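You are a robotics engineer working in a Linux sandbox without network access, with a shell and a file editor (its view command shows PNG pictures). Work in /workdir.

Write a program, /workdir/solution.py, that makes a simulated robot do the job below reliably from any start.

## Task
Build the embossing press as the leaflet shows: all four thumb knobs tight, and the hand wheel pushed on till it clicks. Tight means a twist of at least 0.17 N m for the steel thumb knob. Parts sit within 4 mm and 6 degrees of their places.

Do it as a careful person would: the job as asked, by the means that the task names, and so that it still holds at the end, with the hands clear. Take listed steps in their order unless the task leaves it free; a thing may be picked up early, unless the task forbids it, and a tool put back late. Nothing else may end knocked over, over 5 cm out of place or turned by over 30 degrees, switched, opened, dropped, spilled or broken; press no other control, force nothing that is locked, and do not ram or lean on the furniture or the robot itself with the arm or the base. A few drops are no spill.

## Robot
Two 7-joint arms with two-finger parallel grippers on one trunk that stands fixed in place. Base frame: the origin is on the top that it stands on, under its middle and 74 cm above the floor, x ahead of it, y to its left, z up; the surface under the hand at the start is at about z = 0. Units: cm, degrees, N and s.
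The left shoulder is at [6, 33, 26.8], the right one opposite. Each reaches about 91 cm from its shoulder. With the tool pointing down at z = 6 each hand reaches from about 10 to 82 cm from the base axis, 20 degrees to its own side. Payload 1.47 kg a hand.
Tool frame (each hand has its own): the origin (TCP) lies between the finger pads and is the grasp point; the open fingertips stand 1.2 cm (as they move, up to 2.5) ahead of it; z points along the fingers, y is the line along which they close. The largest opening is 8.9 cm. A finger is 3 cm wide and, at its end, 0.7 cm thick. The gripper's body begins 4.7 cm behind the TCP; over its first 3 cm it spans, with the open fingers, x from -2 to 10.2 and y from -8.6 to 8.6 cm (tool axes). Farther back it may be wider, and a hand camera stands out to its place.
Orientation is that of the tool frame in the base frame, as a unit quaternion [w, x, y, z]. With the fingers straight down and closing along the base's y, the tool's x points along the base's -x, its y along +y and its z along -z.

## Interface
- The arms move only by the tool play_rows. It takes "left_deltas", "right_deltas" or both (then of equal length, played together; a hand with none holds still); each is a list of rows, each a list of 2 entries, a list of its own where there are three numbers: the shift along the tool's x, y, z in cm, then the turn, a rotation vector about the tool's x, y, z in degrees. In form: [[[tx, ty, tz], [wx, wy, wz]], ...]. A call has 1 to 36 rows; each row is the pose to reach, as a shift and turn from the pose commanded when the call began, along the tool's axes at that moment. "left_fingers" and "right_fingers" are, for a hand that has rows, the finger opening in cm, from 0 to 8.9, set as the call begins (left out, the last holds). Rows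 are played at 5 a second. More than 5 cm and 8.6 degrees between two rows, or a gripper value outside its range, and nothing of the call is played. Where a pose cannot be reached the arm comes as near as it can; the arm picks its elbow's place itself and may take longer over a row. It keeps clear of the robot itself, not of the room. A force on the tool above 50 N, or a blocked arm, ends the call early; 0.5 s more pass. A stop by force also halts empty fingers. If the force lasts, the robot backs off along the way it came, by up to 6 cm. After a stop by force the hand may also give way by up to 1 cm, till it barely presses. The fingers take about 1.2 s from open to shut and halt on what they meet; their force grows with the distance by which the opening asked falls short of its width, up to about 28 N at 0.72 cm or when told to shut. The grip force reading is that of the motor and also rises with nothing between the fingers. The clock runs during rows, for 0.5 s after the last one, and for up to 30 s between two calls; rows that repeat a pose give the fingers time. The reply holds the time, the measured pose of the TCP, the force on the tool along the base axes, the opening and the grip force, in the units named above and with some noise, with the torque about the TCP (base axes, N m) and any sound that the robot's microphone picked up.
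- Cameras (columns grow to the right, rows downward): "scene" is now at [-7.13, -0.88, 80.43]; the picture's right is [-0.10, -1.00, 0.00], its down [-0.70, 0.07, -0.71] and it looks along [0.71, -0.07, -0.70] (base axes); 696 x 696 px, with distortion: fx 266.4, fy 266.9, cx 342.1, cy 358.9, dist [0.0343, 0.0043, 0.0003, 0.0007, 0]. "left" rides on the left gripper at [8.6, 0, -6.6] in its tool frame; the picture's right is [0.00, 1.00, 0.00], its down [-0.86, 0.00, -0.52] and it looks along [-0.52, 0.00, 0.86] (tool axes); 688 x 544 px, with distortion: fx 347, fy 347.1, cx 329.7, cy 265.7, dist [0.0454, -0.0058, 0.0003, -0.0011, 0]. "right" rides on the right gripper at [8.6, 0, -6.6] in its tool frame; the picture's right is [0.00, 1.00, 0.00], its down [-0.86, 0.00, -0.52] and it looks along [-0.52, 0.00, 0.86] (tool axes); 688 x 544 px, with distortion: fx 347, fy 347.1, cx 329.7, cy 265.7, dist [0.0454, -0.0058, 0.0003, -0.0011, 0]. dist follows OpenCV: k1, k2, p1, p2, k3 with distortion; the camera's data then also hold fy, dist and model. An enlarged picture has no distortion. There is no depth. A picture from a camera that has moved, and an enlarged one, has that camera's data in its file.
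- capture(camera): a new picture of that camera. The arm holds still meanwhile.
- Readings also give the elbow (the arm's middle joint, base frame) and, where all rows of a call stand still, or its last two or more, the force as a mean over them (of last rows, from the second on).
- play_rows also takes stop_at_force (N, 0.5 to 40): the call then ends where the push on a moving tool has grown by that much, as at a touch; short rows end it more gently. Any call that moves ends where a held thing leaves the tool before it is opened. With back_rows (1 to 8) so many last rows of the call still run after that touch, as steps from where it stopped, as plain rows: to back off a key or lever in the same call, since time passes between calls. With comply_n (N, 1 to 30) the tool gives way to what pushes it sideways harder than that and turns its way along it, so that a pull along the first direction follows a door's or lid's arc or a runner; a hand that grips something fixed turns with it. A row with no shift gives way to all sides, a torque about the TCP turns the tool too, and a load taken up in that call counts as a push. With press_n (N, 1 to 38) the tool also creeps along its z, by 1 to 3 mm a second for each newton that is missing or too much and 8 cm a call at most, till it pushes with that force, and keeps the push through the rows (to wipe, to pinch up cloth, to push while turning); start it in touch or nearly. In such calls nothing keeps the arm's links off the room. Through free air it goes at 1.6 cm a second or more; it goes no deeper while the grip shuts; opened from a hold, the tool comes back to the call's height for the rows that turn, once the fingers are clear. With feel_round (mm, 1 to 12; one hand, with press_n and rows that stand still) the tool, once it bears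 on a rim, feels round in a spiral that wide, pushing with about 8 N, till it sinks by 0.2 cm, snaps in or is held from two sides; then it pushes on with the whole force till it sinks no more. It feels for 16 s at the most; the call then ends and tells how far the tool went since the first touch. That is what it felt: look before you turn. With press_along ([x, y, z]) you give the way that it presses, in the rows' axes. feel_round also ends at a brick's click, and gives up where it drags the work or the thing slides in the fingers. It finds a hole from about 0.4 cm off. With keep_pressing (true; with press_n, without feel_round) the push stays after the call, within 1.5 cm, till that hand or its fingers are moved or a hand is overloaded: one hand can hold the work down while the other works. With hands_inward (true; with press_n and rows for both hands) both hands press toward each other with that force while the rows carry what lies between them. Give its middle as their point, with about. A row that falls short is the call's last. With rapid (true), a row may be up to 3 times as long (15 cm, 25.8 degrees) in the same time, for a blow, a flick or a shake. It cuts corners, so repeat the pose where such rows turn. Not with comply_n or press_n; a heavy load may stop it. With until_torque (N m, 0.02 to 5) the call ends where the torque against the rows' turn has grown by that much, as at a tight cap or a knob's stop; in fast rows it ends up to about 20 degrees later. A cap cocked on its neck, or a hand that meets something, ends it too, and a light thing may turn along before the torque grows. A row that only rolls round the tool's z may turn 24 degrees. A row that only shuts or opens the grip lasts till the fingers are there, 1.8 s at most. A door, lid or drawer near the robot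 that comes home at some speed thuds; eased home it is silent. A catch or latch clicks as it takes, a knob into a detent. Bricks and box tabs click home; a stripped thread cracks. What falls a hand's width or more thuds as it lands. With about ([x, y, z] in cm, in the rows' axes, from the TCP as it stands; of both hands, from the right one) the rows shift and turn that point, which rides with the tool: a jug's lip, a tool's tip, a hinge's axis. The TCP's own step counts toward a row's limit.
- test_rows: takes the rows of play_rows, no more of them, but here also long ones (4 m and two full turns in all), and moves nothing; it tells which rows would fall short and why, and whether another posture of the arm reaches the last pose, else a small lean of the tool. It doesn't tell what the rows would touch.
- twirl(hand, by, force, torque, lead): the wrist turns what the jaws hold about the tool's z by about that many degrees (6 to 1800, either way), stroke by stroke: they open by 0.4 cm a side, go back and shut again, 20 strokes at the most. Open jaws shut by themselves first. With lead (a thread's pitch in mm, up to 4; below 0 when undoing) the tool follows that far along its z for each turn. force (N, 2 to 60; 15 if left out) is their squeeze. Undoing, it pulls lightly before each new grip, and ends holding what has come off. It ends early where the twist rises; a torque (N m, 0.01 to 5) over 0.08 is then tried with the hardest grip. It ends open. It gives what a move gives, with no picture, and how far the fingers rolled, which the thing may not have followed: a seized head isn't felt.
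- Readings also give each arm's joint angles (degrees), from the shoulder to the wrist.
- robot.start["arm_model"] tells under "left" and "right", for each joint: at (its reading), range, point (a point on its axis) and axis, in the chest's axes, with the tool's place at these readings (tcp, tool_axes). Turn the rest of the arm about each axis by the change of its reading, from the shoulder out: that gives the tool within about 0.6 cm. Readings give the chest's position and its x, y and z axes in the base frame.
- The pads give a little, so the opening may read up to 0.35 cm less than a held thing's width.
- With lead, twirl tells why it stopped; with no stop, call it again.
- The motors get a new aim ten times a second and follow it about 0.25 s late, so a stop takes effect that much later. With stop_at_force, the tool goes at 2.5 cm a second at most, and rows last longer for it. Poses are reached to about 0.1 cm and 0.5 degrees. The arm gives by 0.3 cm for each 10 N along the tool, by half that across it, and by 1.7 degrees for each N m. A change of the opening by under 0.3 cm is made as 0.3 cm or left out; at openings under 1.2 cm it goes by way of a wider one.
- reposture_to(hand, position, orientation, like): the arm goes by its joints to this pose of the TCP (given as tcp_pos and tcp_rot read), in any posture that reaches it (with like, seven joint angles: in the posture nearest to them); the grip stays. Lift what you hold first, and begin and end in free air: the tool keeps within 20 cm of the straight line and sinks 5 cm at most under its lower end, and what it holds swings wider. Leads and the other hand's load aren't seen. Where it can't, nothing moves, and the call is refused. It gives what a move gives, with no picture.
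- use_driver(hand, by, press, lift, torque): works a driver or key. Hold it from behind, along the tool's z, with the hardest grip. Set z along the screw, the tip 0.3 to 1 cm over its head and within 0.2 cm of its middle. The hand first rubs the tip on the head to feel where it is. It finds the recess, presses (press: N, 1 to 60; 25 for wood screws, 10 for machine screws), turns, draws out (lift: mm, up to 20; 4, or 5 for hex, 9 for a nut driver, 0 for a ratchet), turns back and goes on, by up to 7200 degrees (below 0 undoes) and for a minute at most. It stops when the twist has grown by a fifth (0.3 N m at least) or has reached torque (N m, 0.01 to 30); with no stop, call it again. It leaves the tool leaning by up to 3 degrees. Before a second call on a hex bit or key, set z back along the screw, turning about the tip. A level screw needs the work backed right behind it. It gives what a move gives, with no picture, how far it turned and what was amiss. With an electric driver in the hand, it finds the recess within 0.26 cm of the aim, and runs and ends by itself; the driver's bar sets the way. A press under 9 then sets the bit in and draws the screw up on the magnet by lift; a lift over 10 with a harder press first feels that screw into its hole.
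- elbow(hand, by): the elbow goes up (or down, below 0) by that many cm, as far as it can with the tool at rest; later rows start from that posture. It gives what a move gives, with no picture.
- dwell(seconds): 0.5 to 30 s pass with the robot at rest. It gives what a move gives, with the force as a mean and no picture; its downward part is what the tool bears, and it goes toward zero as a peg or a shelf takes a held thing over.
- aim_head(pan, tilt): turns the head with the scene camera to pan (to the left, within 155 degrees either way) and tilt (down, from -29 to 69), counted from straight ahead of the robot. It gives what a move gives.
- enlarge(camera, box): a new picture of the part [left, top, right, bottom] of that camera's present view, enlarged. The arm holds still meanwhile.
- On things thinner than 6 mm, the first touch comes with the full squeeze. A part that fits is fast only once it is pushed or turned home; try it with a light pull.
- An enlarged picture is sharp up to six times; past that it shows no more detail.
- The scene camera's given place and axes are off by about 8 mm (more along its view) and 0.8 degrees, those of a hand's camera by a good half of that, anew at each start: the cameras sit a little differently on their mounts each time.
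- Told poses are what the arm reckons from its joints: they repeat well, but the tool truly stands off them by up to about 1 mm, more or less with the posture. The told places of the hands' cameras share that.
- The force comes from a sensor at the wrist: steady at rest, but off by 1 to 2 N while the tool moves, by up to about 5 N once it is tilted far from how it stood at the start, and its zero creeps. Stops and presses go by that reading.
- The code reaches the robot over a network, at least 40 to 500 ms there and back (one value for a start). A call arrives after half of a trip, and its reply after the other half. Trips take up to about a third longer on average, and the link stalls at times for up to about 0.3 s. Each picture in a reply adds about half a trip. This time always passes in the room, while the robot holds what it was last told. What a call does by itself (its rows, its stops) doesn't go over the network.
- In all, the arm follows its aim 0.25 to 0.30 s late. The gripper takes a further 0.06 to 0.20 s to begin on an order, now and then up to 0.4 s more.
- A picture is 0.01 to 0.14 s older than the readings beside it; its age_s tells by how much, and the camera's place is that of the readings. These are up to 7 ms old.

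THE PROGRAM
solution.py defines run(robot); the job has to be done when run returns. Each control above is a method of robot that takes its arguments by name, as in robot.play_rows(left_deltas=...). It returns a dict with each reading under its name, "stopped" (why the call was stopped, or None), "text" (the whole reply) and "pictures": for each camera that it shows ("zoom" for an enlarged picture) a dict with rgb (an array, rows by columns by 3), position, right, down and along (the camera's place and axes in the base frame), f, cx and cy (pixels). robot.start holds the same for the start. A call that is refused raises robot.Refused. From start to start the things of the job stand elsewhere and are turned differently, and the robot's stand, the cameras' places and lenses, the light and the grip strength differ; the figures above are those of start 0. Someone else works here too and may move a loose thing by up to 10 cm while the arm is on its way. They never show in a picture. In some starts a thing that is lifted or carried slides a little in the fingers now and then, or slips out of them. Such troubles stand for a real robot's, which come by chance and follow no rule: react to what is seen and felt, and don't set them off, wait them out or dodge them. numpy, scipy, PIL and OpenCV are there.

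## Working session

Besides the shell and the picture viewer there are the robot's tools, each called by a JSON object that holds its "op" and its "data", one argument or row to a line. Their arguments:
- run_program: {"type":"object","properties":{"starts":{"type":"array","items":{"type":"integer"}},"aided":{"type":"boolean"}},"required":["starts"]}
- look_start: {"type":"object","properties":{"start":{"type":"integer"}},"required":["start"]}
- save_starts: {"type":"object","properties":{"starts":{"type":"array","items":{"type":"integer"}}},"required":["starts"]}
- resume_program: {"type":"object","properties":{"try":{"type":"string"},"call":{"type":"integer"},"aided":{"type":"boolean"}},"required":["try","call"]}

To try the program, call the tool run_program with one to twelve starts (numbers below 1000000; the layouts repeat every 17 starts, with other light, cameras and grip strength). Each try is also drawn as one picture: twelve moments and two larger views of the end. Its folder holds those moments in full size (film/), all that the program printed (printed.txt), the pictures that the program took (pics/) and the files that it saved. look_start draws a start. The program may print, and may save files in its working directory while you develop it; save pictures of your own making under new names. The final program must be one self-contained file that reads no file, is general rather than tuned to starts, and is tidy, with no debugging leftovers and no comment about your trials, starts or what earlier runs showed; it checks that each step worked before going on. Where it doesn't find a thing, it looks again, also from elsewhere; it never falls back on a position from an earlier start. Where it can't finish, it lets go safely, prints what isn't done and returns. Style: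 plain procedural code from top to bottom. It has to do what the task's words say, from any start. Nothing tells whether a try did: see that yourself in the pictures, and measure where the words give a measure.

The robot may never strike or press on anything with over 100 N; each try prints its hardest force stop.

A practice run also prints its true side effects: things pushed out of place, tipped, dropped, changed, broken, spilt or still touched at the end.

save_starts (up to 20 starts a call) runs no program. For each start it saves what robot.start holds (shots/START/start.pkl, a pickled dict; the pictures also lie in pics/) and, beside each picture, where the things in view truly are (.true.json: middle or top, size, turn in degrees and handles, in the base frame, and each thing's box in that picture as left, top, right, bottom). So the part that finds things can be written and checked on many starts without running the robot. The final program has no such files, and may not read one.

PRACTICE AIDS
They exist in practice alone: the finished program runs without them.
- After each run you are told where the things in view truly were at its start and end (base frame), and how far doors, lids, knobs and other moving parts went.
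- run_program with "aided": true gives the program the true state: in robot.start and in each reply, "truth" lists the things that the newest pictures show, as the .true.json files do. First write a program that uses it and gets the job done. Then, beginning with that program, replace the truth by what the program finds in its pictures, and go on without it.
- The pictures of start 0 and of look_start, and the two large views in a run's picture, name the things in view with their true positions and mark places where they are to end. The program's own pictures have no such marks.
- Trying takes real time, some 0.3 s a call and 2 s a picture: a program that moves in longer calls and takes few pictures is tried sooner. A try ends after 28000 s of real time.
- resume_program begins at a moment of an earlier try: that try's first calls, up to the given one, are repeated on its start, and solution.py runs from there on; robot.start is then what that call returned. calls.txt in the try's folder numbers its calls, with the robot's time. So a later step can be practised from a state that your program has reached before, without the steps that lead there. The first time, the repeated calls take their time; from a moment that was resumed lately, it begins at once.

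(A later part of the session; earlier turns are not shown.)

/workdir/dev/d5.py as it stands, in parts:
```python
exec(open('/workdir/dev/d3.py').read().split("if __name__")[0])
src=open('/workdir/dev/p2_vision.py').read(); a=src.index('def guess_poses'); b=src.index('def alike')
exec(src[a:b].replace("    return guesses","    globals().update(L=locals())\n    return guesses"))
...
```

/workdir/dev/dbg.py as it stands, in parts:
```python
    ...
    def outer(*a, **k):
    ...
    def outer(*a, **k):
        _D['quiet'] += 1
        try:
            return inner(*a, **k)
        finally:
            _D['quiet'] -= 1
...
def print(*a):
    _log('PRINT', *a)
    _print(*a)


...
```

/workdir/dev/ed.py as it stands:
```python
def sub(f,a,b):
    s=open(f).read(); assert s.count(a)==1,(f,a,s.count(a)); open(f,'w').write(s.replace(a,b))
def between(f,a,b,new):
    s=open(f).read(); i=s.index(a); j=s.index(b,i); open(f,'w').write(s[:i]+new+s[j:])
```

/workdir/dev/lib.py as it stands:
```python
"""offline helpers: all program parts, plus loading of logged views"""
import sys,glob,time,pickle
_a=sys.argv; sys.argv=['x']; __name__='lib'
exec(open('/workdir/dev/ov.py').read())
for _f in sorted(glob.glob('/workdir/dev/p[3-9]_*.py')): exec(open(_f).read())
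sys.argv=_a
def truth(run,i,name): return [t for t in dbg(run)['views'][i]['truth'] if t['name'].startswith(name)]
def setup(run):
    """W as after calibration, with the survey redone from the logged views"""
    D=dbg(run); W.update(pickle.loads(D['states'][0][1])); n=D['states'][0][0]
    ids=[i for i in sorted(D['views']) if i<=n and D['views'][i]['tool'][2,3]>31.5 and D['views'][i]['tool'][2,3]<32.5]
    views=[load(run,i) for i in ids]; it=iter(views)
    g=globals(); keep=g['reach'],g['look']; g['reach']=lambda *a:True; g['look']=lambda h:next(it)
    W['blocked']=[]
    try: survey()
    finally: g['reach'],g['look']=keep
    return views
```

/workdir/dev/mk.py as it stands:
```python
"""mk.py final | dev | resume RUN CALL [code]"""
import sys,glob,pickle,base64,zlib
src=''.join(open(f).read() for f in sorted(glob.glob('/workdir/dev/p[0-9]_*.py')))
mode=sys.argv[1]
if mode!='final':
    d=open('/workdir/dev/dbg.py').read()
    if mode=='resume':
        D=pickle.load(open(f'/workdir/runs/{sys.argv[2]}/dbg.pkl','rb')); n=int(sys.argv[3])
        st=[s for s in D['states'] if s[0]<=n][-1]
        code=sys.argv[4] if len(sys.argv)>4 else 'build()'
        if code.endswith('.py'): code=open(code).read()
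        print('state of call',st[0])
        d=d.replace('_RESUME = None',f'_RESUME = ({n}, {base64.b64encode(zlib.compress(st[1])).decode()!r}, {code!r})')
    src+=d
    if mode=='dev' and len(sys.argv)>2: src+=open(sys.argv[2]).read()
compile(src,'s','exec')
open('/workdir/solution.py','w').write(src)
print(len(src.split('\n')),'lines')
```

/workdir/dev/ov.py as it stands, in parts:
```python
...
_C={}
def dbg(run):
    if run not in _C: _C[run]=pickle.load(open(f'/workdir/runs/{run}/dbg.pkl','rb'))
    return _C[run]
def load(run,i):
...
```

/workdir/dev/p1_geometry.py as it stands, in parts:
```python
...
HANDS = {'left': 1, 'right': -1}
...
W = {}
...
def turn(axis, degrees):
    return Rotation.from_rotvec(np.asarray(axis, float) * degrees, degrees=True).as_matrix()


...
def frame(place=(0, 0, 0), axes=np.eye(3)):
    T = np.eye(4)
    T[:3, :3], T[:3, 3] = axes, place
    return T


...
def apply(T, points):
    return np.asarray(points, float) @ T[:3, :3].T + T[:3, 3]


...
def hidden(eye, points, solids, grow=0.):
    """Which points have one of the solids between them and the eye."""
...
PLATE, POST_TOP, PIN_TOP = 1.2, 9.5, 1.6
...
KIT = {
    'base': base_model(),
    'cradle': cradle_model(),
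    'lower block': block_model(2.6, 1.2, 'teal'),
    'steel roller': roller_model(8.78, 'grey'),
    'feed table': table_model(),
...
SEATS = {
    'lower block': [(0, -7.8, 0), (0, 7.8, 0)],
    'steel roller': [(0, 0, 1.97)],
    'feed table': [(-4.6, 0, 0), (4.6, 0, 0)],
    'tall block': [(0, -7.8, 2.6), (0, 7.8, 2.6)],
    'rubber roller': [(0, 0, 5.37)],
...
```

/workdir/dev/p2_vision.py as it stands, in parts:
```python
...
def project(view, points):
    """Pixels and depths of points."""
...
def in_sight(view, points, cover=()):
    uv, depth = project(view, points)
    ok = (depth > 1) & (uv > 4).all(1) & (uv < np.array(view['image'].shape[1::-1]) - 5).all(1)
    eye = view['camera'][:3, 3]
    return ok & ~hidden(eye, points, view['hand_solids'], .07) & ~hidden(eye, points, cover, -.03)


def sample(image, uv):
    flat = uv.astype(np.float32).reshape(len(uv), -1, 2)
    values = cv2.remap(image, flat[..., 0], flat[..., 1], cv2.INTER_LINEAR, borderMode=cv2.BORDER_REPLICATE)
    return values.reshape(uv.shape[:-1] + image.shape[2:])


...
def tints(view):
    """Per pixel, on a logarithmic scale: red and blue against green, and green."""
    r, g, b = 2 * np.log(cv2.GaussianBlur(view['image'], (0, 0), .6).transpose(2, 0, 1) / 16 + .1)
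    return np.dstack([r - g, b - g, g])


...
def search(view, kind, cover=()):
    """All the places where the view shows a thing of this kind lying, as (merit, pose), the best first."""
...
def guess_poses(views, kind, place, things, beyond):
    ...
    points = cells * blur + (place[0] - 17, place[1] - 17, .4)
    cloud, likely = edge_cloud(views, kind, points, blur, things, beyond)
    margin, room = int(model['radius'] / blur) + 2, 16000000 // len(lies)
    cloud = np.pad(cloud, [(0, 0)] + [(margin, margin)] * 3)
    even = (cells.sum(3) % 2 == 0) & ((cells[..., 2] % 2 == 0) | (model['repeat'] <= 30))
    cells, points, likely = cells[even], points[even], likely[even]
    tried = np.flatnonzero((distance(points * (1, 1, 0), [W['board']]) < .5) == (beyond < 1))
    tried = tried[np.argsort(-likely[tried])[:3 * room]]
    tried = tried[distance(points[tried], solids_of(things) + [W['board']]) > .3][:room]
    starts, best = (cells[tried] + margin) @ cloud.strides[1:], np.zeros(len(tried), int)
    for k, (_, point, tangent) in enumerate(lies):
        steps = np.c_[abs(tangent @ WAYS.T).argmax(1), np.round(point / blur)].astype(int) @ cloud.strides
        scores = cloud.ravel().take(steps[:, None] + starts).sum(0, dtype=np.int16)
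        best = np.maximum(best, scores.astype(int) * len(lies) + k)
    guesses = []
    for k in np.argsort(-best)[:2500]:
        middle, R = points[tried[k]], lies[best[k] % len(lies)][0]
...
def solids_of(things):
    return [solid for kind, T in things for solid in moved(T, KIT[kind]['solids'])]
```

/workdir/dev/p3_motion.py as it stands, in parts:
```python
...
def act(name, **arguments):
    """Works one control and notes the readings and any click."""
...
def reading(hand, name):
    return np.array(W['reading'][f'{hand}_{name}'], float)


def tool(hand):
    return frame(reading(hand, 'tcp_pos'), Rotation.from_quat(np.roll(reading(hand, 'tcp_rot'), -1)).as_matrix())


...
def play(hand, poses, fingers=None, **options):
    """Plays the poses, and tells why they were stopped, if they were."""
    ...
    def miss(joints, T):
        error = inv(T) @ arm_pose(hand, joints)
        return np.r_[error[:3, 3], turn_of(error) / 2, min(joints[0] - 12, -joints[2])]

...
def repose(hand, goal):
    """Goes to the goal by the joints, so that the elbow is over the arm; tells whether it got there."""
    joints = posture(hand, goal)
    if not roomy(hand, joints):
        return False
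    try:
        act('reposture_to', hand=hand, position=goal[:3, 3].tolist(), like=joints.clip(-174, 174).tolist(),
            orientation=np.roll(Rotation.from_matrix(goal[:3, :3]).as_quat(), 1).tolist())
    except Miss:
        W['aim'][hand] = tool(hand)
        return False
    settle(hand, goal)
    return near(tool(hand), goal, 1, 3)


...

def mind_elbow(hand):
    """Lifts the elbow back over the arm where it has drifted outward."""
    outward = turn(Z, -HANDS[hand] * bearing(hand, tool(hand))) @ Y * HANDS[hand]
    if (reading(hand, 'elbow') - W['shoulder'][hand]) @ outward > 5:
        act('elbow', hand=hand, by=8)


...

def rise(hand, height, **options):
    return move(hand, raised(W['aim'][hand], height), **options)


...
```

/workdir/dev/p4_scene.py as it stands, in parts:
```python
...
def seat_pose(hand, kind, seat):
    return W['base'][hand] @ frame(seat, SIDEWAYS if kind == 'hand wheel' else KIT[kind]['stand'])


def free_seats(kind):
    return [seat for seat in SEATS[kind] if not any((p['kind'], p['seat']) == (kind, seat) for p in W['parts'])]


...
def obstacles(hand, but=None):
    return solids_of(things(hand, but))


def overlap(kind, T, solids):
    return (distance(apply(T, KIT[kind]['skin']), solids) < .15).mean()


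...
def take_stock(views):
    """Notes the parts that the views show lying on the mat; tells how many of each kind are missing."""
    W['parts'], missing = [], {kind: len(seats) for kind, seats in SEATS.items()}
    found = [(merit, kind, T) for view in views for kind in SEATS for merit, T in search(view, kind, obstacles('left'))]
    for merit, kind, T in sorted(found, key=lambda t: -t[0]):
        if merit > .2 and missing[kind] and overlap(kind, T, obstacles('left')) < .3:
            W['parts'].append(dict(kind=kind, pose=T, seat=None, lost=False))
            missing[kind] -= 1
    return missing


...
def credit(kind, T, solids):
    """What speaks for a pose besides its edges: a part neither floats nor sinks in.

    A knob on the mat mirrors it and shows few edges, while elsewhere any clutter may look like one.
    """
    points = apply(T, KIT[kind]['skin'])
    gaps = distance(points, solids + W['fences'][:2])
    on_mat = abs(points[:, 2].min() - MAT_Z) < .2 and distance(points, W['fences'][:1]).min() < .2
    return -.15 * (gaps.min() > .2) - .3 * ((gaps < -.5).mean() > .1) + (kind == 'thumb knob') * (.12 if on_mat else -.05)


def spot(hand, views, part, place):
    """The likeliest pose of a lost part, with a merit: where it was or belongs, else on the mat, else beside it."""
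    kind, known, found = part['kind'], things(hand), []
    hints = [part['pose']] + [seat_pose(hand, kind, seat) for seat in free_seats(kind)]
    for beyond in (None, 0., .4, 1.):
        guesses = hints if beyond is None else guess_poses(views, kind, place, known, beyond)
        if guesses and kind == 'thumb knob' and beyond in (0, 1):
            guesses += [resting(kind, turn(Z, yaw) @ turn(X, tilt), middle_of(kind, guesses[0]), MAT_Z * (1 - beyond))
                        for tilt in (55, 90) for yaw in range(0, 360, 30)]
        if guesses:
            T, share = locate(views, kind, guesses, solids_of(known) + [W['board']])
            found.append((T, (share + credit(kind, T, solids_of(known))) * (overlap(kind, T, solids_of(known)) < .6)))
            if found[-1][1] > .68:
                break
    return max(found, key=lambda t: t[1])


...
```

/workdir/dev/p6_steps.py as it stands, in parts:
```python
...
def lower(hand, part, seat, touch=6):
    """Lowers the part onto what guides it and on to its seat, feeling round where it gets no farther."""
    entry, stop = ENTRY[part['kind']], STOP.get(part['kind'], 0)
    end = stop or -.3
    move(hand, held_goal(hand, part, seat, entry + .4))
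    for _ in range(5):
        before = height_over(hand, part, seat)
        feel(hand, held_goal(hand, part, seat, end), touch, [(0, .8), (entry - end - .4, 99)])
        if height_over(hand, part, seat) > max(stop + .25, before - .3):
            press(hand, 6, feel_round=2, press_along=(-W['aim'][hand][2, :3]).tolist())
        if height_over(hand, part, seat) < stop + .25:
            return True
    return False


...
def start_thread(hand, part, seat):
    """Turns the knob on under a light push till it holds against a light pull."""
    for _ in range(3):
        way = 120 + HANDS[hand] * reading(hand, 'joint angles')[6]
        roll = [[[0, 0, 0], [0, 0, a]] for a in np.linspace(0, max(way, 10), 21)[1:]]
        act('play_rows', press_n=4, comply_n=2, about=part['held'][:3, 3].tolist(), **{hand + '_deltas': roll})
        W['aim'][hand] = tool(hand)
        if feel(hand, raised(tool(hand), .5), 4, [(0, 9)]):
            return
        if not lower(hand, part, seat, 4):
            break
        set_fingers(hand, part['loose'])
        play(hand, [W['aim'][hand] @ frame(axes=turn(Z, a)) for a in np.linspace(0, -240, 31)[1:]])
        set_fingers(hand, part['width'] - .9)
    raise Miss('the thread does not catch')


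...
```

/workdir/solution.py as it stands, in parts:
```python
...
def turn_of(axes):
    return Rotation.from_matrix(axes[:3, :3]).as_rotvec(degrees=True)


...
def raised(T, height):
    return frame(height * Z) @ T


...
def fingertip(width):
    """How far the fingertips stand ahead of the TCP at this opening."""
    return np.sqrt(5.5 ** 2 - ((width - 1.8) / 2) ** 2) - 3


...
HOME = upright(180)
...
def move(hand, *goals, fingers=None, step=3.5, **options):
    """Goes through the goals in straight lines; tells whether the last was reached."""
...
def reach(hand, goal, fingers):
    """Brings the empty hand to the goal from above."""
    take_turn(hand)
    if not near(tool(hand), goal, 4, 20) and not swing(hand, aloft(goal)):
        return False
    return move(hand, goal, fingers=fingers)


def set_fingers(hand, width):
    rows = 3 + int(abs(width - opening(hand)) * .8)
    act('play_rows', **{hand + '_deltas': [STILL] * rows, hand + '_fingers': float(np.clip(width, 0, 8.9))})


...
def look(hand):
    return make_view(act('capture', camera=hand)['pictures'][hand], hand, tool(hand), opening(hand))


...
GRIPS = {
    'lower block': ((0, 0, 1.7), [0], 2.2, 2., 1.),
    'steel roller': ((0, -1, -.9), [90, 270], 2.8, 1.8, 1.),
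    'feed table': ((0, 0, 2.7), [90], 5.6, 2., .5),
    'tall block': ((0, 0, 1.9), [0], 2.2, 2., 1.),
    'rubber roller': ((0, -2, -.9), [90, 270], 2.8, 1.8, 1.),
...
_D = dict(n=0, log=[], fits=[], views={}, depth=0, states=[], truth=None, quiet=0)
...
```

```bash
cd /workdir/dev; python3 - <<'E'
exec(open('ed.py').read())
between('p4_scene.py',"    found = [(merit, kind, T) for view in views for kind in SEATS","            W['parts'].append(","""    found = [(merit, kind, T, view) for view in views for kind in SEATS
             for merit, T in search(view, kind, obstacles('left')) if merit > .2]
    for _, kind, T, view in sorted(found, key=lambda t: -t[0] * KIT[t[1]]['radius'] ** .25):
        covered = hidden(view['camera'][:3, 3], apply(T, KIT[kind]['skin']), obstacles('left')).mean()
        if missing[kind] and covered < .4 and overlap(kind, T, obstacles('left')) < .3:
""")
sub('p4_scene.py',"solids + W['fences'][:2])","solids + W['fences'])")
sub('p2_vision.py',"solids_of(things) + [W['board']]) > .3][:room]","solids_of(things) + [W['board']] + W['fences'][2:]) > .3][:room]")
sub('p3_motion.py','''def rise(hand''','''def roll(hand, to):
    """Steps about the tool's z that bring the wrist so many degrees from its middle, clockwise seen from behind."""
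    return np.outer(np.linspace(0, to + HANDS[hand] * reading(hand, 'joint angles')[6], 31)[1:], Z)


def unwind(hand, to):
    play(hand, [W['aim'][hand] @ frame(axes=turn(step, 1)) for step in roll(hand, to)])
    mind_elbow(hand)


def rise(hand''')
between('p6_steps.py',"        way = 120 + HANDS[hand]","        W['aim'][hand] = tool(hand)\n        if feel","""        rows = [[[0, 0, 0], step.tolist()] for step in roll(hand, 115)]
        act('play_rows', press_n=4, comply_n=2, about=part['held'][:3, 3].tolist(), **{hand + '_deltas': rows})
""")
sub('p6_steps.py',"        play(hand, [W['aim'][hand] @ frame(axes=turn(Z, a)) for a in np.linspace(0, -240, 31)[1:]])\n","        unwind(hand, -125)\n")
sub('p6_steps.py',"""    mind_elbow(hand)
    for _ in range(5):
""","""    for _ in range(5):
        unwind(hand, -85)
""")
E
cat > c7.py <<'E'
exec(open('/workdir/dev/lib.py').read())
import os
NOM={'lower block':[(55,-19.7),(55,17.3)],'tall block':[(55,-25.7),(55,23.3)],'pressure block':[(55,-31.7),(55,29.3)],'feed table':[(57,-8.7),(57,6.3)],'steel roller':[(44.1,-27.8)],'rubber roller':[(37.1,-27.8)],'bridge':[(36,22.3)],'gear guard':[(55,-37.7)],'thumb knob':[(45.5,15.3+5.6*i) for i in range(4)],'hand wheel':[(55,34.7)]}
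for run in sys.argv[1:]:
    D=dbg(run); w=pickle.loads(D['states'][0][1]); W.clear(); W.update(w); n=D['states'][0][0]
    for h in HANDS:
        ids=[i for i in sorted(D['views']) if D['views'][i]['hand']==h]; views=[load(run,i) for i in ids[1:7]]
        beside = apply(w['base'][h], [(x, y, -PLATE) for x in range(-6, 11) for y in (-15, 11.5)])
        W['mat'][h]=np.median(np.vstack([sample(tints(view), project(view, beside)[0])[in_sight(view, beside)] for view in views]), 0)
    ids=[i for i in sorted(D['views']) if i<=n and 31.5<D['views'][i]['tool'][2,3]<32.5][:2]
    views=[load(run,i) for i in ids]; W['parts']=[]; miss=take_stock(views); y0=W['base']['left'][1,3]
    bad=[(p['kind'],p['pose'][:2,3].round(1)) for p in W['parts'] if min(norm(p['pose'][:2,3]-(x,y+y0)) for x,y in NOM[p['kind']])>.9 or ('roller' in p['kind'] and p['pose'][1,2]<.9)]
    print(run,{k:v for k,v in miss.items() if v},bad,flush=True); _C.clear()
E
R=$(ls ../runs | grep -E "^01[5689]" | grep -v 015_start18); (python3 c7.py $(echo "$R" | head -15) > /tmp/a.txt 2>&1 &) ; timeout 570 python3 c7.py $(echo "$R" | tail -n +16) > /tmp/b.txt 2>&1; sleep 5; cat /tmp/a.txt /tmp/b.txt | cut -c1-200
```

```text
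015_start17 {} []
015_start22 {} []
015_start26 {} []
015_start29 {} []
015_start30 {} []
016_start34 {} []
016_start35 {} []
016_start36 {} []
016_start38 {} []
016_start43 {} []
016_start46 {} []
018_start51 {} []
018_start52 {} []
018_start55 {} []
018_start63 {} []
018_start66 {} []
019_start68 {'tall block': 1} []
019_start69 {} []
019_start70 {} []
019_start71 {} []
019_start72 {} []
019_start73 {} []
019_start74 {} []
019_start75 {} []
019_start76 {} []
019_start77 {} []
019_start78 {} []
019_start80 {} []
```

```bash
cd /workdir/dev; python3 - <<'E'
exec(open('ed.py').read())
sub('p4_scene.py',"""for seat in free_seats(kind)]
    for beyond""","""for seat in free_seats(kind)]
    hints += [T for merit, T in search(views[0], kind) if merit > .2 and overlap(kind, T, solids_of(known)) < .3][:3]
    for beyond""")
sub('p4_scene.py','where it was or belongs, else on the mat, else beside it."""','where it was, belongs or stands, else fallen, on or off the mat."""')
E
cat > x_tight.py <<'E'
_build = build


def build():
    _build()
    for part in [p for p in W['parts'] if p['kind'] == 'thumb knob']:
        hand, seat = 'left', part['seat']
        tips = GRIPS['thumb knob'][0][2] + fingertip(2.42)
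        goal = frame(seat_pose(hand, 'thumb knob', seat)[:3, 3] + tips * Z, HOME)
        reach(hand, raised(goal, 5), 3.6)

        def yaw():
            look(hand)
            return [t['yaw'] for t in sorted(_D['truth'] or [], key=lambda t: norm(np.array(t['centre']) - goal[:3, 3])) if 'knob' in t['name']][:1]
        a = yaw()
        move(hand, goal, step=1)
        set_fingers(hand, 1.2)
        m0 = reading(hand, 'ft_torque')
        act('play_rows', left_deltas=[[[0, 0, 0], [0, 0, .4 * k]] for k in range(1, 37)], until_torque=.18)
        m1, rolled = reading(hand, 'ft_torque'), turn_of(inv(goal) @ tool(hand))[2]
        W['aim'][hand] = tool(hand)
        set_fingers(hand, 3.6)
        move(hand, raised(goal, 5))
        print('TIGHT', seat, a, yaw(), 'Mz', round(m1[2] - m0[2], 2), 'rolled', round(rolled, 1))
E
python3 mk.py dev x_tight.py; python3 -m py_compile ../solution.py && echo ok; grep -n "twirl" ../runs/019_start69/log.txt | sed -n 3p | cut -c230-900
```

```text
1886 lines
ok
3.0 | strokes: 3 | stopped: the twist at the wrist rose to the torque asked for
```

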